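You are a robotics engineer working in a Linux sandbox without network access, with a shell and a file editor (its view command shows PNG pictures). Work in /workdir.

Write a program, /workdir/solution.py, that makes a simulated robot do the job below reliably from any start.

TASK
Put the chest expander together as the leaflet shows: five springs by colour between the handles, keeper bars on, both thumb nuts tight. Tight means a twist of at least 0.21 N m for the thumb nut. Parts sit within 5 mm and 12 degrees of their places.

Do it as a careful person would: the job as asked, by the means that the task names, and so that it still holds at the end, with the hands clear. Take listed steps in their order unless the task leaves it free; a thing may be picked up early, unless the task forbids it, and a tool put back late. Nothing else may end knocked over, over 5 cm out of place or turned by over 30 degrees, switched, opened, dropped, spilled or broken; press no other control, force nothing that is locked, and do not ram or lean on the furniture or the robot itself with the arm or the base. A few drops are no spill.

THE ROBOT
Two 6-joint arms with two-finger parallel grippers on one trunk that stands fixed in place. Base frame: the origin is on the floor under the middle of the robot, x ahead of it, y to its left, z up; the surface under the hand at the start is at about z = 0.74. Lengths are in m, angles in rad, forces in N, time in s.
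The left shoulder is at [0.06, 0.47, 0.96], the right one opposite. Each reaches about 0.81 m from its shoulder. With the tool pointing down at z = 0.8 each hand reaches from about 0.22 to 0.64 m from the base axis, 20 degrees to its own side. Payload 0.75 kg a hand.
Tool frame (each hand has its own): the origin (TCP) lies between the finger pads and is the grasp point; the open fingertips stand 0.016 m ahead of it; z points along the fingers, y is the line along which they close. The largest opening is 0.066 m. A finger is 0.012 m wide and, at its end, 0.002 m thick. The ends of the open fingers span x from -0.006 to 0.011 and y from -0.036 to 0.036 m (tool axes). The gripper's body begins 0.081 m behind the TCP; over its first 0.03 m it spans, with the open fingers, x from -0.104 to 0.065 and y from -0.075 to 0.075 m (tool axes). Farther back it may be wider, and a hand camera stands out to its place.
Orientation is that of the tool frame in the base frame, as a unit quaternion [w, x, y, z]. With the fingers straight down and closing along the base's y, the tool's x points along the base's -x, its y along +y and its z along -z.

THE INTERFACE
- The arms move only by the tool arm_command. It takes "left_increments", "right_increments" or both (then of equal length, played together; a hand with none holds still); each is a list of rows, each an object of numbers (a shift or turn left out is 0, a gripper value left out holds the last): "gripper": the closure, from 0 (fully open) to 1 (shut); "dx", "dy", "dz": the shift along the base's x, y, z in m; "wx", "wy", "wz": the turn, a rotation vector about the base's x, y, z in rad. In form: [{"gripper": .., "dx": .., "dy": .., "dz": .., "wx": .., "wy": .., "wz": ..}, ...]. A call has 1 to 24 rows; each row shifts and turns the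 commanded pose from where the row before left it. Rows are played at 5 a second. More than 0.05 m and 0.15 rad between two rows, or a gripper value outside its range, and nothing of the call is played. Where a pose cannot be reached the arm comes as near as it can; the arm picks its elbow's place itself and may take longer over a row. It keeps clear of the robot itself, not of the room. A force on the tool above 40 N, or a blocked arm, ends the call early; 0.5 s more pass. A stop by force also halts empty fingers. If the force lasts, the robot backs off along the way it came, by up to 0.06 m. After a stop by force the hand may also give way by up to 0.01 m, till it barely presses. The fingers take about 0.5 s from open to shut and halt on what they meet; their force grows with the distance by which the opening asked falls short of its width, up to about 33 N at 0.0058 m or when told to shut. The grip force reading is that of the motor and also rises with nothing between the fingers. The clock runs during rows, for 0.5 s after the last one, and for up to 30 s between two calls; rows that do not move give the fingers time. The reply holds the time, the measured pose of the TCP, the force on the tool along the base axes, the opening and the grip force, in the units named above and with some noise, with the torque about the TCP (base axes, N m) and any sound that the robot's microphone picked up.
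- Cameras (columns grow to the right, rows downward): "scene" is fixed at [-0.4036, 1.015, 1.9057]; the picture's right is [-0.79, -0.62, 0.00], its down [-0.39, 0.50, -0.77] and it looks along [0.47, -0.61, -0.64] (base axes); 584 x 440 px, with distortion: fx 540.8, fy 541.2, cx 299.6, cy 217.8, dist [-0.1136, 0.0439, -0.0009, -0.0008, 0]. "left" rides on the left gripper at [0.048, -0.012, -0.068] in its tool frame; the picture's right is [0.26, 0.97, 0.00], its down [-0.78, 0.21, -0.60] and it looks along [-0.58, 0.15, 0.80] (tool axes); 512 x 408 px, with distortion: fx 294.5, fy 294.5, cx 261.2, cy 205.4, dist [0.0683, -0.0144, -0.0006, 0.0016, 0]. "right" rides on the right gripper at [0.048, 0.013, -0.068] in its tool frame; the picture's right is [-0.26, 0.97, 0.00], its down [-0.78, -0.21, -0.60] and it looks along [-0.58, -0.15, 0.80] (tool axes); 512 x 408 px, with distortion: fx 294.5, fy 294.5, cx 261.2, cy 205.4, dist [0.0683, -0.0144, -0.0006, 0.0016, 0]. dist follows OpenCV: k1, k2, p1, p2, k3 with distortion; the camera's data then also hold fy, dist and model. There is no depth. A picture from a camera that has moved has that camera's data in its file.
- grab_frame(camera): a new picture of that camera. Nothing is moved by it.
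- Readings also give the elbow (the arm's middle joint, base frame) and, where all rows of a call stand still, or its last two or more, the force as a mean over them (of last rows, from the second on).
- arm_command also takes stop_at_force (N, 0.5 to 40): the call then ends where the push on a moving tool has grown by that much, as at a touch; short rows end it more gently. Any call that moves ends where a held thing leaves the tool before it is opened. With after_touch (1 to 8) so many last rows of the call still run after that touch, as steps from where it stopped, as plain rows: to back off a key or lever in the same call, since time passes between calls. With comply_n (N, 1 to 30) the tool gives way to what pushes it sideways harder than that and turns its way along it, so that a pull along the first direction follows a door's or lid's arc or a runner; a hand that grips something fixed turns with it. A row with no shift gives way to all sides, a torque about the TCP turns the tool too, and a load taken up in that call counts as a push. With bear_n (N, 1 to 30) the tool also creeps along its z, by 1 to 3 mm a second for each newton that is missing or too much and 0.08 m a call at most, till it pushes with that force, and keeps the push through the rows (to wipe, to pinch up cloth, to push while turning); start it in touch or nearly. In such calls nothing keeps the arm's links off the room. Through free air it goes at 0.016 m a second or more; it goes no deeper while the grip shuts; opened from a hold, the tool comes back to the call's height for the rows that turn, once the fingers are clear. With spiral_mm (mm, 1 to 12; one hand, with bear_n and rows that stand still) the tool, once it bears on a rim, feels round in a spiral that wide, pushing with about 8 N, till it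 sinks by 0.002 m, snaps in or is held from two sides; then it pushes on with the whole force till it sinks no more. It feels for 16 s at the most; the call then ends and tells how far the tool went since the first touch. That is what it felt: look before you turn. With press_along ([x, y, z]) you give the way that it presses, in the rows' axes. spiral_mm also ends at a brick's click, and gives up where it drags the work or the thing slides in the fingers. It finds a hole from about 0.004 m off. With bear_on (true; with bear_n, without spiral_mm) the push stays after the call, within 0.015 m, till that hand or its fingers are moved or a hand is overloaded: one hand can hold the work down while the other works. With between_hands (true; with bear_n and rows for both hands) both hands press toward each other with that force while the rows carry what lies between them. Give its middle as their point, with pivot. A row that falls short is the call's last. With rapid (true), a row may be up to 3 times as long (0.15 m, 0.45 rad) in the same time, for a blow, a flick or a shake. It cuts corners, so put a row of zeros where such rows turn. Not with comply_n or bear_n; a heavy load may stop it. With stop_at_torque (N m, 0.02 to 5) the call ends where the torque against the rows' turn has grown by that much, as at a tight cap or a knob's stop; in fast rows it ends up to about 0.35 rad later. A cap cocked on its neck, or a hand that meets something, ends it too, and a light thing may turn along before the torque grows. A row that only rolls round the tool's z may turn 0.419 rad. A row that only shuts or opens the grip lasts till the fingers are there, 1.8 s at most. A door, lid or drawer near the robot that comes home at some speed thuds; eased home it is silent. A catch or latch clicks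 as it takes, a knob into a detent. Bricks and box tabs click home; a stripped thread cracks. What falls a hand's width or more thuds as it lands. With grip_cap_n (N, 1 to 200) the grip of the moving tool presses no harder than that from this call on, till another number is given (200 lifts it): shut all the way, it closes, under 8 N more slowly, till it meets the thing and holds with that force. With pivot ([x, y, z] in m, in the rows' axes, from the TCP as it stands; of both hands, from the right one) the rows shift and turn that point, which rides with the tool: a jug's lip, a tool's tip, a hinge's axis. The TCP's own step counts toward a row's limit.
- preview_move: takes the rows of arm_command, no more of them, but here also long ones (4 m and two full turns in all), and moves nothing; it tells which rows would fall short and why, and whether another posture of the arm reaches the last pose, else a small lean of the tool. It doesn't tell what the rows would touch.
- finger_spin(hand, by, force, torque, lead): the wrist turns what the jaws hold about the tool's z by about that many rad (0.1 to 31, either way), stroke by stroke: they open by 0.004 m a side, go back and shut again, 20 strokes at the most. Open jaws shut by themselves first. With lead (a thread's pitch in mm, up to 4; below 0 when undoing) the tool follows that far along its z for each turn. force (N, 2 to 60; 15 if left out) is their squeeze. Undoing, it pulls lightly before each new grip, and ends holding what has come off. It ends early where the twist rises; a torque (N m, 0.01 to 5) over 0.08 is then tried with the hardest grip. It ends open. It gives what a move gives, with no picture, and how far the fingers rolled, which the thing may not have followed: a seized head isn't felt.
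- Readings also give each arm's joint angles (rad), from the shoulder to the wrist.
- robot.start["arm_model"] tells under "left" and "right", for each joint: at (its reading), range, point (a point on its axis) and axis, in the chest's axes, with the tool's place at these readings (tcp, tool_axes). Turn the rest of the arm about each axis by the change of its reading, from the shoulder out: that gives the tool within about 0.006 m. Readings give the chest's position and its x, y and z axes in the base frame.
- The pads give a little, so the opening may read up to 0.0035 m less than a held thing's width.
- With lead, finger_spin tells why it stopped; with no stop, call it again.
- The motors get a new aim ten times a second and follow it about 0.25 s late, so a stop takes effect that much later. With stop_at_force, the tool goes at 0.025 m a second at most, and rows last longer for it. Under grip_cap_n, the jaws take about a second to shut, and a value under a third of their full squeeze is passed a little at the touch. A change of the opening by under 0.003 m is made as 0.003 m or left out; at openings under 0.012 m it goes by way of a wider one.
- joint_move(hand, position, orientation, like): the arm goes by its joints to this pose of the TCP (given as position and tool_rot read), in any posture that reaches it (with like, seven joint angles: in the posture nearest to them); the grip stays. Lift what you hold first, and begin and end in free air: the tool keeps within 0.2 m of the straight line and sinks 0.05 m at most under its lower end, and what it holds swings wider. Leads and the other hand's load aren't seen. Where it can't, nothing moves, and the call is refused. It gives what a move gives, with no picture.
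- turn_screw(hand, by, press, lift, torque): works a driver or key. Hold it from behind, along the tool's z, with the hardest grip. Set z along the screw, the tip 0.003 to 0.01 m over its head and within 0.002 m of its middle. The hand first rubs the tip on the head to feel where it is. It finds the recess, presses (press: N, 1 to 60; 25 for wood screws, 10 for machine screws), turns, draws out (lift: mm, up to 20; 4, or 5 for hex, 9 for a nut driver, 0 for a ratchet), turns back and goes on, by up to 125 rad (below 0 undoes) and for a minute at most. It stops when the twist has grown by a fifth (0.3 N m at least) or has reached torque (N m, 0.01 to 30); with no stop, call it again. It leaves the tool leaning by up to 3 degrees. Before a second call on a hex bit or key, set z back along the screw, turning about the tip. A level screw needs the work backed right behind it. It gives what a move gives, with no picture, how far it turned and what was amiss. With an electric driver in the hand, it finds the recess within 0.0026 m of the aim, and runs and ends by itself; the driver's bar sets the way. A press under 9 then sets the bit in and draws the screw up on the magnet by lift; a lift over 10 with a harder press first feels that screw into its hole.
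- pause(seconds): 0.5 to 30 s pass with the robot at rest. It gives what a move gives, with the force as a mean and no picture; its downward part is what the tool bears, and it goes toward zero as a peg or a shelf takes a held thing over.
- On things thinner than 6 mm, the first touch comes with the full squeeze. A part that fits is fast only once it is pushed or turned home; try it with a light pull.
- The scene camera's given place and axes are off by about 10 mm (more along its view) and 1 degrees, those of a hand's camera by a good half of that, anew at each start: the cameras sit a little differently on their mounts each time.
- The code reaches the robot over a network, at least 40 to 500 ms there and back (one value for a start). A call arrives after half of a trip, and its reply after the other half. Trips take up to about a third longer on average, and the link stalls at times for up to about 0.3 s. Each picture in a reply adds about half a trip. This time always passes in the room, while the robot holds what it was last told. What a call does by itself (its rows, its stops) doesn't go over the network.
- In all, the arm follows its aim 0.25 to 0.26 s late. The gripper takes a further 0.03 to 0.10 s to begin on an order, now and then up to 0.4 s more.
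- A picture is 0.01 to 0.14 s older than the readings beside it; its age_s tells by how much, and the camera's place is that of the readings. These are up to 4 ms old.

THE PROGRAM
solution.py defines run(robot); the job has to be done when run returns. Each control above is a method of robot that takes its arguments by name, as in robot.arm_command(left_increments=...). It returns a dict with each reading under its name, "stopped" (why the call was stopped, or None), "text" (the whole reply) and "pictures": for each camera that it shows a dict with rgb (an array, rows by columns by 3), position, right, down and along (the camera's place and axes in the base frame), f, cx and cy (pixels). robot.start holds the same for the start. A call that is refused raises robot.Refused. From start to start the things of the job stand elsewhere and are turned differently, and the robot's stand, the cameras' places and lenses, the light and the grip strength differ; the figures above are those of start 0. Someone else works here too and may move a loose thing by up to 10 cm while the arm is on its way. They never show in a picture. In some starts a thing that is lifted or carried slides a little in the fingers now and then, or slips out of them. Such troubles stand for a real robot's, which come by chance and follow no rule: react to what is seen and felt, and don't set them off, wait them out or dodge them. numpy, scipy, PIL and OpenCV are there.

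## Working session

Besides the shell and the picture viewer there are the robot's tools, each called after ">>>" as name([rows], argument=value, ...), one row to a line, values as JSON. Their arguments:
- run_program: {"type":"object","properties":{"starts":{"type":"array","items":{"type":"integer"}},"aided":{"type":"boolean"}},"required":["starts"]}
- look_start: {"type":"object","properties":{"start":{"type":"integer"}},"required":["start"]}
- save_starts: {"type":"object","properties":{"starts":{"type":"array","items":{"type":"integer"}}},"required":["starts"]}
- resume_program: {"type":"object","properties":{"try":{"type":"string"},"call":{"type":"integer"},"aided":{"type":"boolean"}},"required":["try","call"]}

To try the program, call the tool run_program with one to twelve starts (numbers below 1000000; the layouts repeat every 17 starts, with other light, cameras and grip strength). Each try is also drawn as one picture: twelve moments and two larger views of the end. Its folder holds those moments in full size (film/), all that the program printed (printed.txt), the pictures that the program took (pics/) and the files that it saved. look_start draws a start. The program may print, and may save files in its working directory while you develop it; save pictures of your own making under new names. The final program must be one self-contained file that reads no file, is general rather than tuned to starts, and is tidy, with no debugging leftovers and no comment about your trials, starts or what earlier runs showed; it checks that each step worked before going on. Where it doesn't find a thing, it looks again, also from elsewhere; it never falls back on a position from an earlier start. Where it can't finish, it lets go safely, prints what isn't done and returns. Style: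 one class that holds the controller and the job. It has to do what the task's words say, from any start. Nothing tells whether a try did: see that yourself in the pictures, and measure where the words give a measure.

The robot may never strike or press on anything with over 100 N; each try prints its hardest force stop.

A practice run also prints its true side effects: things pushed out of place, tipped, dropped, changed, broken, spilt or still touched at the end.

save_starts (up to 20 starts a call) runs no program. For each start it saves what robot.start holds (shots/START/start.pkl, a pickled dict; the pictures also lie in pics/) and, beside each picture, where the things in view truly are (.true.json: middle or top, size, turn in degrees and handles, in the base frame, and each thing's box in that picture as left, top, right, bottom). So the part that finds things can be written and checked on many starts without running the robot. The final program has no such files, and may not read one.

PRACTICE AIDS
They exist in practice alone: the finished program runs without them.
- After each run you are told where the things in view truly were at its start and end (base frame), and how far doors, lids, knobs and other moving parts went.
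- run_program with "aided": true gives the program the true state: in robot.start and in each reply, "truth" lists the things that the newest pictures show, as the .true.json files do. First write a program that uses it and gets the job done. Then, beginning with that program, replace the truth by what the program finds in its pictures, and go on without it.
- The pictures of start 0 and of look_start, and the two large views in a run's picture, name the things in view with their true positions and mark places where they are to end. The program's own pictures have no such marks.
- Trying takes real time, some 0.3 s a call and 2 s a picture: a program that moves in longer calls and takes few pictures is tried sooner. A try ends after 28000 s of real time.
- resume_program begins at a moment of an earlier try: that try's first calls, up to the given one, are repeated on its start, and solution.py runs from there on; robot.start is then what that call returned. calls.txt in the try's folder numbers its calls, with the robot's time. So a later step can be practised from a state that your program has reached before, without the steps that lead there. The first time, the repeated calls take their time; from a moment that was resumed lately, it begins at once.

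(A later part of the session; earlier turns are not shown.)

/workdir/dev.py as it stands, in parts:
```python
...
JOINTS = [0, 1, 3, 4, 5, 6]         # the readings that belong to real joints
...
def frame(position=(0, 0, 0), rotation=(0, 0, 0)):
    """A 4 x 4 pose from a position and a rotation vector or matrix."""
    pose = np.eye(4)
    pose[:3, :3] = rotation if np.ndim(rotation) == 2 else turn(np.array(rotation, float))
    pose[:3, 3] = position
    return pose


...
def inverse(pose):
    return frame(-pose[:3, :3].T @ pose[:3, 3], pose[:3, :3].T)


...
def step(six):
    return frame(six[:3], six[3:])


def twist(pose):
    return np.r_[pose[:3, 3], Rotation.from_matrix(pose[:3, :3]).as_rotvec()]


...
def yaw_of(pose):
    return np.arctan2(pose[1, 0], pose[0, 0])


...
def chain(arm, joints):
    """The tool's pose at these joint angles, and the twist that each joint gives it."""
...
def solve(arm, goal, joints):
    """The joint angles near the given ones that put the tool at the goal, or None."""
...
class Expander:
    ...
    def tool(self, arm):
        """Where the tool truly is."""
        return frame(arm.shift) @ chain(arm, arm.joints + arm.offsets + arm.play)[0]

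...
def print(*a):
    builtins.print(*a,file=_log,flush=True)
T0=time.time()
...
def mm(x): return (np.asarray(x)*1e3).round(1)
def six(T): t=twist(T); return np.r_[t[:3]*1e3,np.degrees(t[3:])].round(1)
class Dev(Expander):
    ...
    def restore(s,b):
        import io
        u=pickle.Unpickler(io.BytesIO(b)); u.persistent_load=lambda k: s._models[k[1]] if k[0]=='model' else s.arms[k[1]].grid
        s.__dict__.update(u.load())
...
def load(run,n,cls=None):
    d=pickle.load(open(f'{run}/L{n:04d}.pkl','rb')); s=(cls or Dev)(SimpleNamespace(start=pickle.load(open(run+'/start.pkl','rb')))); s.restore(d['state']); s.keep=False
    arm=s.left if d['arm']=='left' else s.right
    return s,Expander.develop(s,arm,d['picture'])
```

```bash
cd /workdir; cat runs/020_start0/log.txt | cut -c1-220; cat runs/020_start0/printed.txt | tail -20
```

```text
STEP the left keeper bar t 1007 wall 2
MARK 594 594 t 1007.3
   L597 l ok *ha74/0 *ha96/0 *re84/0 *bl79/0 *bl92/0 *ye89/0 *ye77/0 ke95/0
   L602 r ok *ha92/0 *ha77/0 *re82/0 *bl76/0 *bl72/0 *ye88/0 *ye82/0
602 inspected keeper bar [np.True_, np.True_, np.True_, np.True_, np.True_]
STEP the right keeper bar t 1024 wall 16
MARK 602 602 t 1024.4
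STEP putting on the left thumb nut t 1024 wall 16
MARK 602 602 t 1024.4
   L605 l ok *th90/0
   L608 l ok *th93/0
617 gripped thumb nut 25.6 [ 0.7 -0.4  0.6  0.   0.1 -0.1]
   L623 l ok *ha95/0 *th84/0
623 held thumb nut 25.6 [-3.2 -0.5 -0.7 -0.   1.   0.3]
   L625 r FAIL ha91/0 *ha68/0 *th--
625 over thumb nut [-2.1 -2.8 32.4] [-3.2 -0.5 -0.7 -0.   1.   0.3]
   L629 l ok *ha96/0 *th95/0
629 held thumb nut 25.6 [-3.2 -0.5 -0.6 -0.   1.   0.3]
   L631 r ok ha89/0 *ha67/0 *th72/1
631 hover thumb nut [ 1.1 -0.1 13. ] [-3.9 -0.5  0.7 -0.1  1.4  0.3]
634 lowered thumb nut [ 1.2 -2.6 13. ] [-5.6, 7.9, 10.0]
639 lowered thumb nut [ 1.7 -2.6 13. ] [-0.9, 1.5, 9.4]
641 lowered thumb nut [ 1.5 -2.4 12.5] [-2.8, 5.6, 11.9]
646 lowered thumb nut [ 1.4 -2.4 12.5] [-4.9, 8.0, 9.4]
651 lowered thumb nut [ 0.9 -1.4  7.6] [-2.1, 2.9, 4.8]
   L653 l ok *ha87/0 *th92/0
653 held thumb nut 25.2 [-3.7 -0.4 -0.2  0.2  1.   0.2]
   L655 r ok ha93/0 *ha65/0 *th66/0
655 down thumb nut [-0.  -0.4  7.2] [-3.9 -0.4  0.   0.2  0.9  0.2]
   L661 l ok *ha87/0 *th85/0
661 started thumb nut [ 1.4  0.4  7.8  0.5 -5.6 31.5]
STEP tightening the left thumb nut t 1117 wall 156
MARK 661 661 t 1116.9
   L665 r ok *ha89/1
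   L668 r ok *ha94/0
677 gripped handle 24.8 [ 0.6 -0.2  0.1 -0.1 -0.6  0.3]
   L684 l ok *ha80/0 *th84/1
   L688 l ok *ha84/0 *th88/0
693 take thumb nut 7.6 [[1.3 1.4 3.1]] [356.4  58.6 740.   -0.1   0.2 -93.1] t 1173 wall 307
696 stroke thumb nut [-0.  0. -3.] [[ 2.7 -0.2 -0.6]] -2.887 0.0272 0.17
   L701 l ok *ha84/0 *th84/0
707 take thumb nut 6.1 [[ 0.8  0.9 -1.2]] [356.5  58.1 740.   -0.1   0.2 -93.7] t 1204 wall 452
709 stroke thumb nut [-0.  0. -0.] [[ 1.2  2.4 -0.4]] -2.892 0.0252 0.18
   L714 l ok *ha82/0 *th84/0
717 take thumb nut 5.2 [[-1.9  0.8  0.6]] [355.5  59.2 740.   -0.1   0.2 -93.5] t 1229 wall 554
719 stroke thumb nut [ 0. -0.  0.] [[-1.9  0.6  0.9]] -2.901 0.0268 0.135
   L724 l ok *ha84/0 *th80/0
726 take thumb nut 3.8 [[-0.5  1.4 -0.7]] [351.2  59.6 740.   -0.1   0.2 -94.3] t 1253 wall 652
728 stroke thumb nut [ 0. -0.  0.] [[-0.9  0.7 -0.1]] -2.892 0.0272 0.18
   L733 l ok *ha82/0 *th81/0
736 take thumb nut 3.1 [[0.8 1.2 0.8]] [347.3  59.9 740.   -0.1   0.2 -94.3] t 1276 wall 767
739 stroke thumb nut [ 8.2 -0.5  0. ] [[ 7.8 -0.1  0.9]] -2.885 0.0252 0.191
   L744 l ok *ha85/0 *th82/0
748 take thumb nut 1.9 [[ 0.5  0.9 -1.1]] [352.   59.5 740.   -0.1   0.2 -94.5] t 1302 wall 882
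751 stroke thumb nut [ 4.  -0.2  0. ] [[ 3.5  1.2 -1.3]] -2.89 0.0252 0.203
   L756 l ok *ha85/2 *th84/2
759 take thumb nut 1.8 [[ 0.4 -0.5  1.1]] [358.   49.1 740.   -0.1   0.2 -92.2] t 1330 wall 993
  STOP 761 stopped in row 9 (left hand): the held thing left the tool; the commanded pose is now the measured one
761 stroke thumb nut [-0.  0. -0.] [[-2.7  1.5 -0.4]] 0.941 0.0 -0.034
   L766 l ok *ha76/3 *th87/3
773 take thumb nut 2.1 [[ 0.2 -4.9 -0.6]] [373.1  46.7 740.   -0.1   0.2 -94.8] t 1352 wall 1103
776 drawn thumb nut [-98.6  -6.   25.7] [[-3.2 -4.8  0.8]] [-1.8, 4.0, 0.5] [-8.7, 9.4, -1.4]
777 drawn thumb nut [-100.9   -5.8   26.3] [[-4.4 -7.1  1.4]] [-1.3, 7.1, 0.3] [-7.5, 7.7, -2.6]
   L779 r FAIL *ha--
   L781 l ok *ha68/0 *th93/2
781 skew thumb nut 3.3 -0.8 -11.6
   L784 r FAIL *ha--
   L786 l ok *ha74/0 *th90/2
786 skew thumb nut -8.3 -6.1 -7.4
   L789 r ok *ha83/2
   L791 l ok *ha74/0 *th89/2
791 skew thumb nut -3.9 8.5 12.0
   L794 r ok *ha97/0
   L796 l ok *ha75/0 *th91/1
796 skew thumb nut 5.5 16.3 9.5
   L799 r ok *ha98/0
   L801 l ok *ha74/0 *th90/1
801 skew thumb nut -8.2 8.1 15.8
  STOP 803 stopped in row 22 (left hand): the torque grew by the amount asked; the commanded pose is now the measured one
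803 tightened thumb nut stopped in row 22 (left hand): the torque grew by the amount asked; the commanded pose is now the measured one 0.997 0.0252 -0.298 [ 0.00355487 -0.00798836  0.00698077  0.01559659 -0.00215249  0.0
   L807 l ok *ha81/0 *th85/0
   L816 l ok *ha74/0 *ha87/0 th89/0
   L821 r ok *ha90/0 *ha70/0
821 square thumb nut 14.4 23.2 1.1 True
   L825 r ok *ha97/0
   L828 r ok *ha95/0
837 gripped handle 24.8 [ 0.4  0.8  0.  -0.3  0.3 -0.1]
   L843 l ok *ha78/0 *th71/0
   L847 l ok *ha79/0 *th92/0
851 take thumb nut 1.4 [[ 1.3  0.8 -2.7]] [374.9  39.3 739.6  -0.2   0.2 -95.4] t 1487 wall 1434
854 drawn thumb nut [-87.4  -2.9  24.6] [[-0.9  2.   2.1]] [0.2, 4.1, -0.6] [-7.1, 9.6, -2.1]
855 drawn thumb nut [-88.8  -2.6  25. ] [[-1.2  0.8  2.1]] [-0.8, 4.7, 0.2] [-3.9, 6.1, -3.2]
   L857 r ok *ha98/0
   L859 l ok *ha-- *th84/0
TROUBLE tightening the left thumb nut a handle cannot be made out
   L871 l ok be100/0 *ha90/0 th89/0
STEP tightening the left thumb nut t 1522 wall 1509
MARK 871 871 t 1521.5
   L874 r ok *ha90/0
   L877 r ok *ha95/0
883 gripped handle 24.8 [-0.4  0.3 -0.8  0.  -0.4 -0. ]
   L889 l ok ha77/0 *ha76/0 *th76/0
   L893 l ok *ha86/0 *th78/0
900 take thumb nut 1.1 [[ 3.4  1.  -2. ]] [367.2  36.4 739.6  -0.2   0.1 -95. ] t 1567 wall 1604
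  STOP 902 stopped in row 6 (left hand): the torque grew by the amount asked; the commanded pose is now the measured one
902 stroke thumb nut [ 0. -0.  0.] [[ 2.3  1.  -2.4]] 1.649 0.0272 -0.236
   L907 l ok *ha83/0 *th91/0
910 take thumb nut 1.4 [[0.1 0.9 0.2]] [366.7  37.5 739.6  -0.2   0.1 -95.5] t 1583 wall 1653
913 drawn thumb nut [-85.   -2.6  23.2] [[-1.3 -0.1  1.5]] [-2.4, 2.6, -0.1] [-3.4, 7.8, -0.5]
914 drawn thumb nut [-86.2  -1.1  24.1] [[-2.1 -0.7  1.5]] [-1.6, 4.3, 0.3] [-4.6, 5.7, -0.3]
   L916 r ok *ha96/0
   L918 l ok *ha75/0 *th86/1
918 skew thumb nut 19.8 22.5 3.9
   L921 r ok *ha97/0
   L923 l ok *ha78/0 *th84/0
923 skew thumb nut 1.4 2.6 4.7
   L926 r ok *ha97/0
   L928 l ok *ha79/0 *th81/0
928 skew thumb nut -1.2 0.1 5.0
   L931 r ok *ha98/0
   L933 l ok *ha79/0 *th83/0
933 skew thumb nut -0.4 1.2 5.5
  STOP 934 stopped in row 20 (left hand): the torque grew by the amount asked; the commanded pose is now the measured one
934 tightened thumb nut stopped in row 20 (left hand): the torque grew by the amount asked; the commanded pose is now the measured one 1.016 0.0252 -0.323 [ 0.01946402 -0.00296189  0.00894265  0.02603386 -0.00657684 -0.0
   L938 l ok *ha84/0 *th86/0
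   L947 l ok *ha-- *ha95/3
   L952 r ok *ha-- *ha70/0
TROUBLE tightening the left thumb nut a handle cannot be made out
MARK end 952 t 1658.6
     T [('dle', [0.333, 0.071, 0.756], -89.0), ('dle', [0.341, -0.256, 0.758], 93.0), ('bar', [0.339, -0.214, 0.758], -87.0), ('bar', [0.333, 0.028, 0.758], 91.0), ('nut', [0.437, -0.639, 0.747], 140.0), ('nut', [0.334, 
     T [('dle', [0.333, 0.071, 0.756], -89.0), ('dle', [0.341, -0.256, 0.758], 93.0), ('bar', [0.339, -0.214, 0.758], -87.0), ('bar', [0.333, 0.028, 0.758], 91.0), ('nut', [0.437, -0.639, 0.747], 140.0), ('nut', [0.334, 
```

```bash
cd /workdir; cat > t11.py <<'E'
import pickle,numpy as np,sys
from dev import *
run=sys.argv[1]; a,b=map(int,sys.argv[2:4])
d=pickle.load(open(run+'/M_end.pkl','rb')); s=Dev(SimpleNamespace(start=d['start'])); s.restore(d['state'])
m=pickle.load(open(run+'/moves.pkl','rb'))
import builtins
def pos(arm,q):
    arm.joints=q; T=s.tool(arm); return np.r_[T[:3,3]*1e3,np.degrees(yaw_of(T))].round(0).astype(int)
for r in m:
    if 'call' in r and a<=r['call']<=b:
        o=[]
        for arm in s.arms:
            e=r[arm.name]; o+= [pos(arm,e['q']),np.rint((e['aim']-e['q'])*1e3).astype(int),np.rint(e['F']).astype(int)]
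        builtins.print(r['call'],r['control'][:3],'S' if r['stopped'] else ' ',*o)
builtins.print([mm(a.bias) for a in s.arms],[mm(a.band) for a in s.arms])
E
OMP_NUM_THREADS=1 python3 t11.py runs/020_start0 672 812
```

```text
672 arm   [366  52 847 -40] [  0 -36  40  13 -61  -2] [ 2 -2 -3] [ 357 -267  763  178] [ -3  16 -11  -5  -4   5] [-4 -1  3]
673 arm   [366  52 847 -40] [  0 -36  40  13 -61  -2] [ 1 -3 -3] [ 360 -266  768  178] [  0  -1 -10 -10   0  17] [ 4  2 -6]
674 arm   [366  52 847 -40] [  0 -36  40  13 -61  -2] [ 1 -3 -2] [ 359 -267  766  178] [  0  23 -12  -5   7  15] [ 1 -1  3]
675 arm   [366  52 847 -40] [  0 -36  40  13 -61  -2] [ 2 -2 -2] [ 358 -267  765  178] [  0   6 -10  -4   2   9] [ 2  2 -2]
676 arm   [367  52 849 -40] [  0 -34  42  13 -61  -2] [ 3 -2 -2] [ 357 -267  765  177] [  0   8 -12  -8  -5  -1] [ 2  0 -2]
677 arm   [367  52 849 -40] [  0 -34  42  13 -61  -2] [ 2 -2 -3] [ 358 -267  765  177] [  0   8 -12  -8   0   0] [4 3 0]
678 arm   [367  52 849 -40] [  0 -34  42  13 -61  -2] [ 1 -2 -2] [ 358 -267  765  178] [  2   6  -9 -11  -1  12] [5 4 0]
679 arm   [360  57 841  75] [  2 -39  41 -15 -50 230] [  7 -10  -4] [ 358 -267  764  178] [  2   6 -10 -11   3  12] [4 4 0]
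680 arm   [359  58 841  88] [  5 -29  22 -22 -33  24] [  8 -11  -3] [ 358 -267  765  178] [  2   8 -10 -11   1  12] [0 0 0]
681 arm   [359  62 808  87] [ 19   5  12 -30 -32  32] [0 0 4] [ 358 -267  765  178] [  2   8 -10 -13   1  12] [1 1 0]
682 arm   [359  62 806  87] [ 19   3  10 -30 -27  31] [ 2 -1  3] [ 358 -267  765  178] [  2   8 -10 -13   1  12] [-1  0  0]
683 pau   [358  62 806  87] [ 17   3  10 -30 -27  31] [ 3 -3  3] [ 358 -267  765  178] [  2   8 -10 -13  -1  12] [0 0 0]
685 arm   [357  62 791  87] [ 19   4  14 -32 -31  34] [ 2 -1  3] [ 358 -267  765  178] [  2   8 -10 -13  -1  12] [1 0 0]
686 arm   [354  65 787 -69] [ -2  -3   9  26 -39  -5] [-4  7  1] [ 358 -267  765  178] [  2   8 -10 -13  -1  12] [1 0 1]
687 pau   [354  65 787 -68] [ -2  -3  10  22 -39 -12] [-3  7  2] [ 358 -267  765  178] [  2   8 -10 -13  -1  12] [0 1 1]
689 arm   [355  63 788 -68] [-14 -36  19  27 -52 -27] [ 0  0 -6] [ 358 -267  765  178] [  2   8 -10 -13  -1  12] [ 0  0 -1]
690 arm   [360  61 792 -68] [-11 -29  16  27 -41 -24] [ 4 -7 -4] [ 357 -266  765  178] [  0   8 -10 -13  -1  12] [1 0 0]
691 arm   [358  64 788 -68] [  1  -1  15  20 -39 -15] [-2  5  4] [ 357 -266  765  178] [  0   8 -10 -13  -1  12] [1 1 0]
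692 arm   [358  62 790 -68] [  0 -32  17  21 -49 -19] [ 2 -2 -5] [ 357 -266  765  178] [  0   8 -10 -13  -1  12] [ 0 -1  0]
693 arm   [359  63 793 -68] [  0 -10  16  20 -44 -17] [-4  6 -1] [ 357 -266  765  178] [  0   8 -10 -13  -1  12] [1 0 0]
694 arm   [359  61 793 -68] [ -2 -10  16  22 -39 -20] [ 4 -5  0] [ 357 -266  765  178] [  0   8 -10 -13  -1  12] [1 1 1]
695 arm   [359  61 793 -68] [ -1   7  16  17 -47 -12] [-2  2  7] [ 357 -266  765  178] [  0   8 -10 -13  -2  12] [1 0 1]
696 arm   [360  60 789 -43] [  0 -10  35  13 -60 -25] [ 6 -8  4] [ 357 -266  765  178] [  0   8 -10 -13  -2  12] [ 0  1 -1]
697 arm   [359  60 790 -43] [ -1 -20  30  13 -62  -8] [-6 10  1] [ 357 -266  765  178] [  0   8 -10 -14  -2  12] [ 0 -1  0]
698 arm   [360  59 790 -43] [ -1 -20  30  13 -58  -8] [ 0 -1 -1] [ 357 -266  765  178] [  0   8 -10 -14  -2  12] [0 0 0]
699 arm   [360  61 791 -72] [ -1 -10  11  24 -41  -2] [-5  8  0] [ 357 -266  765  178] [  0   8 -10 -14  -2  12] [0 0 1]
700 pau   [361  61 791 -72] [ -1 -10  13  24 -42  -9] [-5  8  0] [ 357 -266  765  178] [  0   8 -10 -14  -2  12] [ 1  1 -1]
702 arm   [361  63 787 -72] [-10  -4  18  32 -47 -24] [-7  7  2] [ 357 -266  765  178] [  0   8 -10 -14  -2  12] [ 0  0 -1]
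703 arm   [360  62 787 -71] [  1 -17  17  26 -47 -21] [-4  6 -1] [ 357 -266  765  178] [  0   8 -10 -14  -2  12] [ 0  1 -1]
704 arm   [360  63 787 -71] [  1 -17  17  29 -49 -23] [-4  7  0] [ 357 -266  765  178] [  0   8 -10 -14  -2  12] [0 0 0]
705 arm   [360  59 787 -72] [ -1 -17  18  24 -36 -18] [ 4 -6  0] [ 357 -266  765  178] [  0   8 -10 -14  -2  12] [0 1 0]
706 arm   [360  62 787 -72] [  0 -17  17  21 -41 -11] [-1  3 -1] [ 357 -266  765  178] [  0   8 -10 -14  -2  12] [ 0 -1 -1]
707 arm   [360  62 787 -72] [  0 -17  17  21 -41 -14] [ 1  2 -1] [ 357 -266  765  178] [  0   8 -10 -14  -2  12] [0 0 1]
708 arm   [360  62 787 -72] [ -2 -17  17  23 -41 -16] [ 5 -6  0] [ 357 -266  765  178] [  0   8 -10 -14  -2  12] [0 0 1]
709 arm   [360  63 788 -41] [  2 -20  26  16 -57 -24] [0 2 0] [ 357 -266  765  178] [  0   8 -10 -14  -2  12] [0 0 0]
710 arm   [358  62 789 -41] [ -4 -17  21  22 -53 -12] [-6  9 -1] [ 357 -266  765  178] [  0   8 -10 -14  -2  12] [0 1 0]
711 arm   [357  62 790 -41] [ -4 -17  26  15 -60 -10] [-6  8  0] [ 357 -266  765  178] [ -1   8 -10 -14  -2  12] [0 1 0]
712 arm   [360  64 790 -69] [  0 -10  10  26 -41  -6] [-4  8 -1] [ 357 -266  765  178] [  0   8 -10 -14  -2  12] [0 0 0]
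713 pau   [359  63 791 -69] [ -2 -10  15  26 -48 -14] [-4  8  0] [ 357 -266  765  178] [  0   8 -10 -14  -2  12] [1 0 0]
715 arm   [359  62 791 -69] [  0 -27  27  32 -47 -25] [  8 -11  -4] [ 357 -266  765  178] [  0   8 -10 -14  -2  12] [ 0  1 -1]
716 arm   [357  63 788 -69] [  0   2  16  28 -41 -23] [-3  4  3] [ 357 -266  765  178] [  0   8 -10 -14  -2  14] [0 0 0]
717 arm   [355  63 788 -69] [ -2 -14  18  23 -48 -17] [-1  2 -1] [ 357 -266  765  178] [  0   8 -10 -14  -2  14] [1 0 0]
718 arm   [356  63 788 -69] [ -2 -14  18  24 -45 -20] [ 5 -7  1] [ 357 -266  765  178] [  0   8 -10 -14  -2  14] [0 0 0]
719 arm   [355  62 788 -41] [ -2 -18  27  17 -57 -19] [-1  2 -1] [ 357 -266  765  178] [ -1   8 -10 -14  -2  14] [0 0 0]
720 arm   [354  62 788 -41] [  0 -14  18  18 -46 -12] [-6  8  1] [ 357 -266  765  178] [ -1   8 -10 -14  -2  14] [0 0 0]
721 arm   [354  62 790 -41] [ -1 -17  30  18 -64 -16] [-6  8 -1] [ 357 -266  765  178] [ -1   8 -10 -14  -2  14] [0 1 0]
722 arm   [354  64 789 -69] [  0  -9   9  25 -39 -10] [-4  7 -1] [ 357 -266  765  178] [ -1   8 -10 -14  -2  14] [0 1 0]
723 pau   [354  63 789 -69] [ -1  -9  11  25 -39 -17] [-3  5 -1] [ 357 -266  765  178] [ -1   8 -10 -14  -2  14] [-1  2  0]
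725 arm   [353  62 785 -69] [  0  -1  18  29 -48 -24] [-4  6  3] [ 357 -266  765  178] [ -1   8 -10 -14  -2  14] [0 1 0]
726 arm   [353  63 786 -69] [  0 -15  18  23 -47 -20] [-2  4  0] [ 357 -266  765  178] [ -1   8 -10 -14  -2  14] [0 0 1]
727 arm   [354  62 785 -69] [  0 -15  18  25 -41 -20] [0 1 0] [ 357 -266  766  178] [ -1  10 -10 -14  -2  14] [-1  0  0]
728 arm   [352  61 786 -40] [  0 -20  30  14 -60 -28] [-1  2  1] [ 357 -266  766  178] [ -1  10 -10 -14  -2  14] [ 0 -1 -1]
729 arm   [351  62 786 -40] [  0 -15  18  20 -47 -13] [-2  6  0] [ 357 -266  766  178] [ -1  10 -10 -14  -2  14] [-1  1  0]
730 arm   [350  61 789 -40] [ -2 -15  28  20 -63 -15] [-7 10  2] [ 357 -266  766  178] [ -1  10 -10 -14  -2  14] [1 1 0]
731 arm   [352  63 788 -69] [  0 -10  14  29 -45 -11] [-4  8  1] [ 357 -266  766  178] [ -1  10 -10 -14  -2  14] [0 0 0]
732 pau   [352  62 788 -69] [  0 -10  16  29 -47 -16] [-5  9  1] [ 357 -266  766  178] [ -1  10 -10 -14  -2  14] [0 0 0]
734 arm   [350  61 787 -68] [ -2 -27  26  31 -45 -26] [  9 -11  -4] [ 357 -266  766  178] [ -1  10 -10 -14  -2  14] [0 0 0]
735 arm   [350  63 786 -69] [  0   4  16  25 -39 -21] [0 1 3] [ 357 -266  766  178] [ -1  10 -10 -14  -2  14] [0 1 0]
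736 arm   [350  64 786 -69] [  0 -13  18  28 -45 -20] [-3  6 -1] [ 357 -266  766  178] [ -1  10 -10 -14  -2  14] [0 1 0]
737 arm   [350  63 786 -68] [ -2 -13  18  28 -43 -27] [-3  4  0] [ 357 -266  766  178] [ -1  10 -10 -14  -2  14] [0 0 0]
738 arm   [356  61 786 -68] [ -2 -13  18  18 -45 -12] [0 0 0] [ 358 -266  766  178] [  0  10 -10 -14  -2  14] [ 0  0 -1]
739 arm   [356  62 786 -41] [  0 -19  30  15 -61 -27] [ 0 -1 -1] [ 357 -266  766  178] [ -1  10 -10 -14  -2  14] [-1  1  0]
740 arm   [354  62 786 -41] [  0 -16  23  19 -58 -19] [-8 11  0] [ 357 -266  766  178] [ -1  10 -10 -14  -2  14] [0 0 0]
741 arm   [354  62 786 -41] [ -2 -16  25  19 -60 -19] [-3  7  0] [ 357 -266  766  178] [ -1  10 -10 -14  -2  14] [-1  0  0]
742 arm   [356  63 787 -70] [  0  -7   8  26 -37 -21] [-5  8  2] [ 358 -266  766  178] [  0  10 -10 -14  -2  14] [0 0 0]
743 pau   [355  63 787 -69] [  0  -7   9  27 -41 -23] [-5  7  1] [ 358 -266  766  178] [  0  10 -10 -14  -2  14] [-1  1  1]
745 arm   [355  61 784 -69] [ -2   1  20  35 -39 -31] [0 2 3] [ 358 -266  766  178] [  0  10 -10 -14  -2  14] [0 0 0]
746 arm   [352  62 783 -69] [ -1 -16  18  20 -41 -23] [ 2 -1 -1] [ 358 -266  766  178] [  0  10 -10 -14  -2  14] [0 1 1]
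747 arm   [354  63 783 -69] [ -1 -14  18  26 -44 -21] [ 2 -1 -1] [ 358 -266  766  178] [  0  10 -10 -14  -2  14] [0 1 0]
748 arm   [354  63 783 -69] [ -1 -14  18  27 -42 -22] [ 2 -1 -1] [ 358 -266  766  178] [  0  10 -10 -14  -2  14] [0 1 0]
749 arm   [354  64 783 -69] [ -2 -14  18  30 -46 -29] [0 0 0] [ 358 -266  766  178] [  0  10 -10 -14  -2  14] [0 0 1]
750 arm   [356  63 783 -69] [ -1 -14  18  17 -46 -17] [ 2 -1  0] [ 358 -266  766  178] [  0  10 -10 -14  -2  14] [1 0 0]
751 arm   [356  62 783 -42] [ -1 -18  25  15 -51 -27] [ 3 -5  0] [ 357 -265  766  178] [ -3  10 -10 -14  -2  14] [0 0 0]
752 arm   [354  63 783 -42] [ -1 -15  22  18 -56 -20] [-8 11  0] [ 357 -265  766  178] [ -3  10 -10 -14  -2  14] [-1  1 -1]
753 arm   [355  63 783 -42] [ -1 -15  23  20 -56 -20] [-3  4  0] [ 357 -265  766  178] [ -3  10 -10 -14  -2  14] [1 1 1]
754 arm   [358  76 778 -70] [ 14 -10  -8  39 -51 -10] [-7 17  1] [ 361 -273  766  177] [ 18  10 -10  -4  -8  16] [ 3 -4  0]
755 pau   [353  64 782 -70] [ -5 -10   6  29 -40 -22] [-2  6  0] [ 359 -271  766  177] [ 11  10 -12  -9  -6  16] [ 2 -1  1]
757 arm   [358  53 781 -70] [ -1  -2   8  27 -38 -28] [-7 11  2] [ 359 -271  766  177] [ 11  10 -12  -9  -6  16] [ 1 -2  0]
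758 arm   [360  53 783 -70] [ -1 -32  18  22 -47 -27] [ 4 -4 -5] [ 359 -271  766  177] [ 11  10 -12  -9  -6  16] [ 0 -2  1]
759 arm   [361  52 785 -70] [ -1 -12  17  27 -38 -25] [ 3 -3 -2] [ 359 -271  766  177] [ 11  10 -12  -9  -6  16] [ 1 -2 -1]
760 arm   [360  51 785 -70] [ -3 -12  17  28 -38 -25] [1 0 0] [ 359 -270  766  177] [ 11  10 -12  -9  -4  16] [ 1 -2  0]
761 arm S [357  53 783 179] [0 0 0 0 0 0] [1 0 0] [ 360 -273  765  177] [ 18   8 -12 -11  -6   9] [0 0 1]
762 arm   [358  50 783 178] [ 4 -9  3  1 -8  0] [ 6 -8 -3] [ 361 -274  765  176] [ 23   8 -12 -11  -6   9] [ 0 -2  1]
763 arm   [358  48 783 178] [ 4 -9  3 -3 -3  0] [ 1 -1 -2] [ 361 -274  765  176] [ 23   8 -12 -11  -6   9] [ 0 -1  2]
764 arm   [ 359   49  784 -160] [ 2 -9  5 11 -5 -2] [ 2  1 -1] [ 361 -274  765  176] [ 23   8 -12 -11  -6   9] [-1 -1  1]
765 pau   [ 359   49  784 -160] [ 2 -9  5 11 -5 -9] [ 2 -1 -2] [ 361 -274  765  176] [ 23   8 -12 -11  -6   9] [0 0 0]
767 arm   [ 377   47  785 -160] [-10  11 -13  12   5 -16] [-8 10  2] [ 360 -274  765  176] [ 21   8 -12 -11  -6   9] [-1 -1  0]
768 arm   [ 379   49  785 -160] [ 0 -6 -2 11  8 -9] [ 1  0 -1] [ 360 -274  765  176] [ 21   8 -12 -11  -6   9] [ 0 -1  1]
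769 arm   [ 375   49  785 -160] [ -3  -5  -3  17   2 -17] [-2  5 -2] [ 360 -274  765  176] [ 21   8 -12 -11  -6   9] [ 0 -2 -1]
770 arm   [ 375   49  785 -160] [-2 -5 -3  4 -5 -4] [-5  7  0] [ 360 -274  765  176] [ 21   8 -12 -11  -6   9] [0 0 0]
771 arm   [ 379   48  785 -160] [-2 -5 -1 11  5 -5] [ 0  1 -1] [ 360 -274  765  176] [ 21   8 -12 -11  -6   9] [-1 -1  0]
772 arm   [ 376   50  785 -160] [-2 -5 -3 14  0 -9] [-3  4 -1] [ 360 -274  765  176] [ 21   8 -12 -11  -6   9] [0 0 0]
773 arm   [ 377   45  784 -160] [ -1 -16  10  14  -7 -16] [  8 -11  -3] [ 360 -274  765  176] [ 21   8 -12 -11  -6   9] [ 0 -1  0]
774 arm   [ 378   48  783 -160] [  3 -15   6  14 -11 -11] [ 6 -5 -1] [ 361 -276  765  176] [ 28   8 -12 -11  -8   7] [ 0 -2  1]
775 arm   [375  48 784 -85] [ -6 -20  20  33 -38 -25] [-8 11  0] [ 361 -275  765  176] [ 25   8 -12 -11  -6   7] [ 0  0 -1]
776 arm   [372  44 785 -86] [-16 -20  24  33 -40 -28] [-9  9 -1] [ 360 -281  765  176] [ -6   6  -9 -14   5   4] [-2  4  0]
777 arm   [371  42 786 -86] [-20 -20  26  32 -38 -28] [-8  8 -3] [ 360 -283  765  176] [-14   6  -6 -18   9  -1] [-1  7  0]
778 pau   [370  41 786 -86] [-22 -20  27  32 -38 -28] [-7  6 -3] [ 360 -283  765  176] [-14   6  -6 -18   7  -1] [-1  6  0]
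780 pau   [370  41 785 -86] [-22 -22  27  32 -38 -28] [-6  7 -3] [ 359 -284  765  176] [-13   6  -6 -18   5  -1] [-2  6  0]
782 arm   [370  41 785 -86] [-22 -22  29  30 -38 -28] [-4  5 -2] [ 360 -285  766  176] [ -9   6  -4 -23   0  20] [-2  6  0]
783 pau   [370  41 785 -86] [-22 -22  29  30 -38 -28] [-5  4 -3] [ 360 -285  766  176] [ -9   6  -4 -21   2  20] [ 2  7 -1]
785 pau   [370  40 786 -86] [-22 -22  31  30 -38 -28] [-4  4 -2] [ 360 -285  765  176] [ -9   6  -6 -19   4  20] [1 6 1]
787 arm   [370  40 785 -86] [-22 -23  31  30 -38 -28] [-4  2 -3] [ 360 -285  766  176] [ -9   6  -4 -18   0 -13] [-2  3  0]
788 pau   [370  40 785 -86] [-22 -23  31  30 -38 -28] [-3  3 -4] [ 360 -285  766  176] [ -9   6  -4 -18  -2 -18] [2 6 0]
790 pau   [370  40 785 -86] [-22 -23  31  30 -38 -28] [-4  2 -3] [ 360 -285  766  176] [ -9   6  -4 -18   0 -20] [1 7 0]
792 arm   [371  40 786 -86] [-22 -23  33  32 -38 -28] [-2  2 -3] [ 361 -285  766  175] [ -9   6  -4 -16   2 -41] [3 7 0]
793 pau   [371  40 785 -86] [-22 -25  33  32 -38 -28] [-2  2 -4] [ 360 -286  765  175] [ -9   6  -6 -16   2 -43] [2 6 0]
795 pau   [371  40 785 -86] [-22 -25  33  32 -38 -28] [-3  2 -4] [ 360 -286  765  175] [ -9   6  -6 -16   2 -45] [3 7 0]
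797 arm   [371  40 785 -86] [-22 -25  33  32 -38 -28] [-2  1 -3] [ 360 -286  765  175] [ -6   6  -6 -21   2 -22] [2 8 0]
798 pau   [371  40 785 -86] [-22 -25  33  32 -38 -28] [-2  1 -3] [ 360 -286  765  175] [ -6   6  -6 -21   2 -20] [1 6 1]
800 pau   [371  40 785 -86] [-22 -25  33  32 -38 -28] [-2  0 -4] [ 360 -286  766  175] [ -6   8  -6 -19   2 -20] [0 5 0]
802 arm   [371  40 785 -86] [-22 -25  34  32 -38 -28] [-1  0 -4] [ 361 -286  766  175] [ -6   8  -6 -16   2 -54] [3 6 0]
803 arm S [ 371   41  783 -176] [0 0 0 0 0 0] [ 2 -3  0] [ 361 -287  766  174] [ -4   8  -7 -16   2 -59] [-1  0 -1]
804 arm   [ 372   38  783 -176] [  2  -9   1   6 -10 -17] [ 7 -8  0] [ 361 -287  766  174] [ -4   8  -7 -18   2 -59] [-1  0  0]
805 arm   [ 371   37  783 -175] [  2  -9   0  -2  -3 -17] [ 5 -6 -3] [ 361 -287  766  174] [ -4   8  -7 -18   2 -59] [-1  0  0]
806 pau   [ 371   37  783 -175] [  2  -9   0  -2  -3 -17] [ 6 -7 -2] [ 361 -287  766  174] [ -4   8  -7 -18   2 -59] [-2 -1 -1]
808 arm   [ 372   36  784 -175] [  2  -7   0  -2  -2 -17] [ 2 -3 -3] [ 360 -286  766  172] [ -3   6  -9  -5  -1 -37] [ 0 -2  0]
809 arm   [ 372   36  784 -175] [  2  -7   0  -2  -2 -17] [ 4 -3 -1] [ 360 -285  766  171] [ -3   6  -9 -12   2 -53] [ 0 -1  0]
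810 arm   [ 372   36  784 -175] [  2  -7   0  -2  -2 -17] [ 2 -4 -2] [ 361 -284  841  167] [  0  -6 -11 -11   2 -58] [ 1  0 -6]
811 arm   [ 372   30  842 -175] [  1 -22  -3  -3   0 -12] [ 0 -1 -5] [ 362 -283  842  167] [  0  -5  -9 -11   2 -60] [ 0  0 -5]
812 arm   [371  93 861  96] [ -15  -60   92   29  -94 -230] [  8 -10  -2] [ 362 -282  843  167] [ -2  -3  -8 -11   2 -60] [ 2  1 -5]
[array([ 12.3,  -8.6,  31.4, -11.5, -54.9,  -9.7]), array([-19.5, -12.2,  16.8,  -6.3, -30.6,  37.1])] [array([ 7.7, 20.6, 13.7,  4.4,  3.2,  4.8]), array([ 4.3, 13.9,  6.5,  4.8,  2.2,  4.8])]
```

```bash
cd /workdir; OMP_NUM_THREADS=1 python3 t11.py runs/020_start0 905 950
```

```text
905 arm   [ 369   39  780 -165] [  2 -15  -1 -13  -1  -7] [ 0 -2 -5] [ 358 -290  766  174] [ -5   3 -10 -17   1 -64] [-1  0  0]
906 pau   [ 370   39  782 -165] [  4 -13   1 -13  -3  -1] [ 0  0 -4] [ 358 -290  765  174] [ -5   1 -10 -17   1 -64] [0 0 1]
908 arm   [ 372   38  788 -166] [ 0  6  0 -7 -6 -9] [-8 11  2] [ 358 -290  765  174] [ -5   1 -10 -17   1 -64] [-1  0  0]
909 arm   [ 370   39  784 -165] [ 7 10 -9 -6  2 -3] [-7  9  3] [ 358 -290  765  174] [ -5   1 -10 -17   1 -63] [-1  0  0]
910 arm   [ 370   40  784 -165] [  7 -15  11 -11 -14  -4] [ 2 -2 -3] [ 358 -290  765  174] [ -5   1 -10 -17   1 -63] [-1  0 -1]
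911 arm   [ 370   39  785 -165] [  7 -14  10  -9  -9  -4] [ 5 -7  0] [ 358 -290  765  174] [ -5   1 -10 -17   1 -63] [-1  1  0]
912 arm   [368  40 786 -91] [ -8  -8   4  24 -13 -29] [-4  5 -1] [ 358 -290  765  174] [ -5   1 -10 -19   1 -63] [-1  0  0]
913 arm   [366  38 786 -91] [-12 -10   6  24 -14 -32] [-3  8  0] [ 357 -291  766  174] [-25   3 -11 -14  18 -82] [-2  3  0]
914 arm   [365  38 786 -91] [-14 -10   6  24 -14 -32] [-5  6  0] [ 356 -292  767  174] [-26   3 -10 -16  14 -78] [-2  4  0]
915 pau   [365  38 786 -91] [-14 -10   6  24 -14 -32] [-4  5  1] [ 355 -293  767  174] [-26   3 -10 -16  11 -78] [0 3 1]
917 pau   [365  37 786 -91] [-15 -10   8  24 -14 -32] [-5  6  0] [ 355 -293  767  175] [-26   3  -9 -16   9 -76] [-2  4  1]
919 arm   [365  36 787 -91] [-15 -10  10  24 -14 -32] [-4  5  0] [ 354 -292  767  178] [-26   3  -9 -21   7  44] [0 6 0]
920 pau   [365  36 787 -91] [-15 -10  10  24 -14 -32] [-4  5  0] [ 355 -293  767  178] [-24   3  -9 -21   7  46] [0 6 0]
922 pau   [366  37 786 -91] [-14 -12  10  24 -14 -32] [-3  4  0] [ 355 -293  767  178] [-24   3  -9 -21   7  46] [0 6 0]
924 arm   [366  36 786 -91] [-14 -12  11  24 -14 -32] [-3  4  0] [ 355 -293  767  178] [-22   3  -9 -25   7  62] [-4  3  0]
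925 pau   [366  36 786 -91] [-14 -12  11  24 -14 -32] [-2  3  1] [ 355 -293  767  178] [-22   3  -9 -25   7  62] [-3  4  0]
927 pau   [366  36 786 -91] [-14 -12  11  24 -14 -32] [-2  3  0] [ 355 -293  767  178] [-22   3  -9 -25   7  64] [-3  4  0]
929 arm   [366  36 786 -91] [-14 -12  11  24 -14 -32] [-2  2  0] [ 355 -294  767  178] [-20   3  -9 -25   7  60] [0 5 0]
930 pau   [366  36 786 -91] [-14 -12  11  24 -14 -32] [-2  2  0] [ 355 -294  767  178] [-20   3  -9 -25   7  60] [1 5 0]
932 pau   [366  36 786 -91] [-14 -12  11  24 -14 -32] [-2  1  0] [ 355 -294  767  178] [-20   3  -9 -25   7  60] [1 5 1]
934 arm S [ 364   36  785 -177] [0 0 0 0 0 0] [ 1 -1  1] [ 355 -294  767  178] [-19   3  -9 -26   7  63] [-1  1  0]
935 arm   [ 364   36  785 -176] [  3 -12   4  -1  -3 -15] [  9 -12  -2] [ 355 -294  767  178] [-19   3  -9 -26   7  63] [-1  0  0]
936 arm   [ 364   36  785 -176] [  3 -12   4  -1  -3 -17] [ 4 -5 -4] [ 355 -294  767  178] [-19   3  -9 -26   7  63] [-2  1  0]
937 pau   [ 364   36  785 -176] [  3 -12   4  -1  -3 -17] [ 4 -5 -3] [ 355 -294  767  178] [-19   3  -9 -26   7  63] [0 0 0]
939 arm   [ 364   36  786 -176] [  3 -10   3   0  -3 -15] [ 4 -5 -3] [ 354 -292  767 -176] [ -5   3 -14 -30   5  56] [-4 -3  0]
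940 arm   [ 364   36  786 -176] [  3 -10   3   0  -3 -15] [ 4 -4 -2] [ 353 -290  767 -175] [-12   3 -12 -32   5  68] [0 0 0]
941 arm   [ 364   36  786 -176] [  3 -10   3   0  -3 -15] [ 4 -5 -3] [ 354 -283  841 -167] [-15 -15  -5 -26  -3  63] [ 1  0 -5]
942 arm   [ 367   34  848 -176] [  5 -23   2   0  -3 -11] [ 1  2 -5] [ 354 -283  842 -167] [-15 -13  -5 -25  -3  63] [ 0  0 -6]
943 arm   [357  95 859  98] [  -9  -56   93   27 -102 -213] [ 7 -9 -4] [ 355 -283  843 -167] [-15 -13  -2 -25  -3  63] [ 1  0 -5]
944 arm   [356 101 860  89] [  5 -30  46  -8 -63 -14] [ 7 -9 -4] [ 355 -283  843 -167] [-15 -12  -2 -25  -5  63] [ 1  0 -5]
945 arm   [357 101 861  89] [  7 -30  46 -11 -65  -7] [ 5 -8 -4] [ 355 -282  843 -167] [-17 -12  -2 -25  -5  63] [ 1  1 -4]
946 pau   [357 101 861  89] [  7 -30  46 -11 -65  -7] [ 6 -7 -4] [ 355 -282  843 -167] [-17 -12  -2 -25  -5  63] [ 2  0 -4]
948 arm   [356 102 861  89] [  8 -27  44 -13 -67  -7] [ 3 -5 -2] [ 352 -270  875  -92] [-27 -27  26   5 -35  22] [ 8  4 -3]
949 arm   [356 102 861  89] [  8 -27  44 -13 -67  -7] [ 3 -5 -3] [ 352 -271  875  -92] [-24 -27  25   0 -35  31] [ 5  4 -2]
950 arm   [356 102 861  89] [  8 -27  42 -13 -67  -5] [ 4 -4 -3] [ 353 -271  875  -92] [-24 -27  25   0 -31  31] [ 7  4 -2]
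[array([ 12.3,  -8.6,  31.4, -11.5, -54.9,  -9.7]), array([-19.5, -12.2,  16.8,  -6.3, -30.6,  37.1])] [array([ 7.7, 20.6, 13.7,  4.4,  3.2,  4.8]), array([ 4.3, 13.9,  6.5,  4.8,  2.2,  4.8])]
```

```bash
cd /workdir; cat > t12.py <<'E'
import pickle,numpy as np,sys,glob,builtins
from dev import *
from scipy.optimize import least_squares
print=builtins.print
run='runs/013_start0'
d=pickle.load(open('runs/020_start0/M_end.pkl','rb')); s=Dev(SimpleNamespace(start=d['start'])); s.restore(d['state'])
print('offsets',[mm(a.offsets) for a in s.arms],[mm(a.shift) for a in s.arms])
print([a.axes.round(3) for a in s.arms])
# chain against the reported camera
s0=Dev(SimpleNamespace(start=d['start'])); m0={a.name:a.mount.copy() for a in s0.arms}
for f in sorted(glob.glob(run+'/L*.pkl'))[::9]:
    L=pickle.load(open(f,'rb')); s0.restore(L['state']); arm=s0.left if L['arm']=='left' else s0.right; p=L['picture']
    cam=frame(p["position"], np.transpose([p[a] for a in ("right","down","along")]))
    print(L['arm'],arm.joints.round(2),six(inverse(chain(arm,arm.joints)[0]@m0[arm.name])@step(twist(cam))))
m=pickle.load(open(run+'/moves.pkl','rb'))
for arm in s.arms:
    R=[r for r in m if r.get('h')==arm.name]
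    R=[r for r in R if np.abs(r['target']-r['q0']).max()>0.05]
    q0=np.array(d['start'][arm.name+'_joint angles'])[JOINTS]; T0=chain(arm,q0)[0]
    def res(x):
        o=x[:6]; D=chain(arm,q0+o+x[6:12])[0]; out=[]
        for r in R:
            A=chain(arm,r['aim'])[0]; C=frame(A[:3,3]-T0[:3,3]+D[:3,3],A[:3,:3]@T0[:3,:3].T@D[:3,:3])
            q=solve(arm,C,r['q']+o); out.append(q-o-r['q']-x[12:18]*np.sign(r['target']-r['q0'])-x[18:24])
        return np.r_[np.ravel(out),x[:6]*0.02,x[6:12]*0.05]
    print(arm.name,len(R),'raw',mm(np.std([r['aim']-r['q'] for r in R],axis=0)))
    for name,mask in (('band',np.r_[np.zeros(12),np.ones(12)]),('start',np.r_[np.zeros(6),np.ones(18)]),('offsets',np.r_[np.ones(6),np.zeros(6),np.ones(12)]),('both',np.ones(24))):
        f=least_squares(lambda x:np.r_[res(x*mask),x*(1-mask)],np.zeros(24),max_nfev=4,diff_step=None,x_scale=0.01)
        print(name,'rms',mm(res(f.x*mask)[:-12].reshape(-1,6).std(0)),'o',mm(f.x[:6]),'d0',mm(f.x[6:12]),'band',mm(f.x[12:18]),'c',mm(f.x[18:]))
E
time OMP_NUM_THREADS=1 python3 t12.py
```

```text
offsets [array([ -9.2,   9.1,   1.1, -38.5,  18.8, -10.7]), array([ -0.8,   1.2,   1.7,  38.8, -58.9,  60.5])] [array([ 0.4, -0.5,  2.4]), array([-1.5,  1. ,  1.2])]
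[array([[ 0.   ,  0.   , -1.   ],
       [ 0.791,  0.612,  0.   ],
       [ 0.791,  0.612,  0.   ],
       [-0.611,  0.791,  0.03 ],
       [ 0.791,  0.612, -0.001],
       [ 0.016, -0.018,  1.   ]]), array([[ 0.   ,  0.   ,  1.   ],
       [-0.769,  0.64 ,  0.   ],
       [-0.769,  0.64 ,  0.   ],
       [ 0.639,  0.769, -0.025],
       [-0.769,  0.64 ,  0.   ],
       [-0.013, -0.016, -1.   ]])]
left [ 0.42 -0.2   1.73  0.    1.62  0.43] [-0.6 -0.2 -0.1 -0.  -0.1  0. ]
right [ 0.08  0.17  1.72 -0.02  1.32 -0.49] [ 0.1 -0.1  0.1 -0.1 -0.1  0.1]
left [1.01 0.94 0.92 0.02 1.25 1.  ] [-0.2 -0.3  0.2  0.1  0.1 -0. ]
left [ 1.09  0.9   1.03  0.13  1.04 -0.52] [ 0.8 -0.6  0.2  0.1 -0.1 -0.1]
left [1.06 0.78 1.11 0.04 1.21 0.01] [ 0.2  0.3 -0.1  0.  -0.1 -0. ]
right [ 0.81  0.55  1.74 -0.03  0.9  -0.81] [ 0.6 -0.6 -0.  -0.2 -0.1 -0.1]
right [ 0.86  0.53  1.83 -0.02  0.82 -0.76] [ 0.3 -0.4 -0.  -0.2 -0.1 -0.1]
right [ 0.76  0.62  1.66 -0.    0.9  -0.88] [ 0.8 -0.3 -0.2 -0.2 -0.1 -0. ]
right [ 0.92  0.45  1.89 -0.03  0.86 -0.7 ] [ 0.2 -0.5 -0.  -0.1 -0.1 -0.1]
left 51 raw [ 5.1 16.8 18.  11.2 19.2 11.5]
band rms [ 4.2 11.7 17.1 10.1 18.9 10.8] o [0. 0. 0. 0. 0. 0.] d0 [0. 0. 0. 0. 0. 0.] band [ 3.  12.   5.8  4.9  3.4  4.2] c [  7.2   1.   -9.7 -13.5  -7.9  11.2]
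start rms [3.4 8.4 5.8 2.5 4.5 4.8] o [0. 0. 0. 0. 0. 0.] d0 [  0.6 -11.3  -7.1   0.8  -5.3   1.7] band [ 2.9 11.6  7.   1.4  1.8  3.2] c [  3.  -12.9 -11.3   2.3  -5.2   1.5]
offsets rms [3.4 8.4 5.8 2.5 4.5 4.8] o [  0.6 -11.3  -7.1   0.9  -5.3  30.2] d0 [ 0. -0.  0. -0. -0.  0.] band [ 2.9 11.6  7.   1.4  1.8  3.2] c [ 2.4 -1.6 -4.2  1.4  0.1 -0.3]
both rms [3.4 8.4 5.8 2.5 4.5 4.8] o [  1.2 -15.3  -9.3   1.   -3.9   7.7] d0 [-0.6  4.   2.1 -0.2 -1.3  2.4] band [ 2.9 11.6  7.   1.4  1.8  3.2] c [ 1.8  2.4 -2.   1.3 -1.2  2.1]
right 75 raw [ 5.2 13.8 12.3  9.2 13.4 10.8]
band rms [ 4.3 11.  11.5  8.9 13.4 10.1] o [0. 0. 0. 0. 0. 0.] d0 [0. 0. 0. 0. 0. 0.] band [2.9 8.4 4.3 2.1 0.6 3.8] c [  5.9   2.7  -8.8 -18.   -9.   19.2]
start rms [2.9 8.2 5.5 2.9 4.2 5.1] o [0. 0. 0. 0. 0. 0.] d0 [  2.1 -12.7   1.3   1.3 -10.2  -2.2] band [3.  9.3 5.4 1.8 1.9 4.7] c [  0.9 -11.   -5.2   1.5  -9.2  -1.5]
offsets rms [2.9 8.2 5.5 2.9 4.2 5.1] o [  2.1 -12.7   1.3   1.3 -10.3 -14. ] d0 [ 0. -0. -0. -0. -0.  0.] band [3.  9.3 5.4 1.8 1.9 4.7] c [-1.1  1.7 -6.5  0.1  1.1  0.7]
both rms [2.9 8.2 5.5 2.9 4.2 5.1] o [ 7.2 -3.9  3.9  1.8 -7.  -0.8] d0 [-5.1 -8.8 -2.5 -0.5 -3.3 -4.8] band [3.  9.3 5.4 1.8 1.9 4.7] c [-6.2 -7.1 -9.  -0.4 -2.2 -4.1]
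real	0m32.505s
user	0m32.347s
sys	0m0.080s
```

```bash
cd /workdir; cat mont.py; python3 - <<'E'
import cv2,numpy as np
ims=[cv2.imread(f'runs/020_start0/L{n:04d}.jpg') for n in (724,859,918,916,756,821)]
cv2.imwrite('tmp/m.png',np.vstack([np.hstack(ims[:3]),np.hstack(ims[3:])]))
E
```

```text
import sys
from PIL import Image
def mont(files,out,cols=3,scale=1.0,rot=False,crop=None):
    ims=[Image.open(f).convert('RGB') for f in files]
    if crop: ims=[i.crop(crop) for i in ims]
    if rot: ims=[i.rotate(180) for i in ims]
    ims=[i.resize((int(i.width*scale),int(i.height*scale)),Image.LANCZOS) for i in ims]
    w=max(i.width for i in ims);h=max(i.height for i in ims)
    rows=(len(ims)+cols-1)//cols
    M=Image.new('RGB',(w*cols,h*rows))
    for k,i in enumerate(ims): M.paste(i,((k%cols)*w,(k//cols)*h))
    M.save(out)
if __name__=='__main__':
    import argparse
    p=argparse.ArgumentParser();p.add_argument('files',nargs='+');p.add_argument('-o',default='tmp/m.png');p.add_argument('-c',type=int,default=3);p.add_argument('-s',type=float,default=1);p.add_argument('-r',action='store_true');p.add_argument('--crop',type=int,nargs=4)
    a=p.parse_args();mont(a.files,a.o,a.c,a.s,a.r,a.crop)
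```

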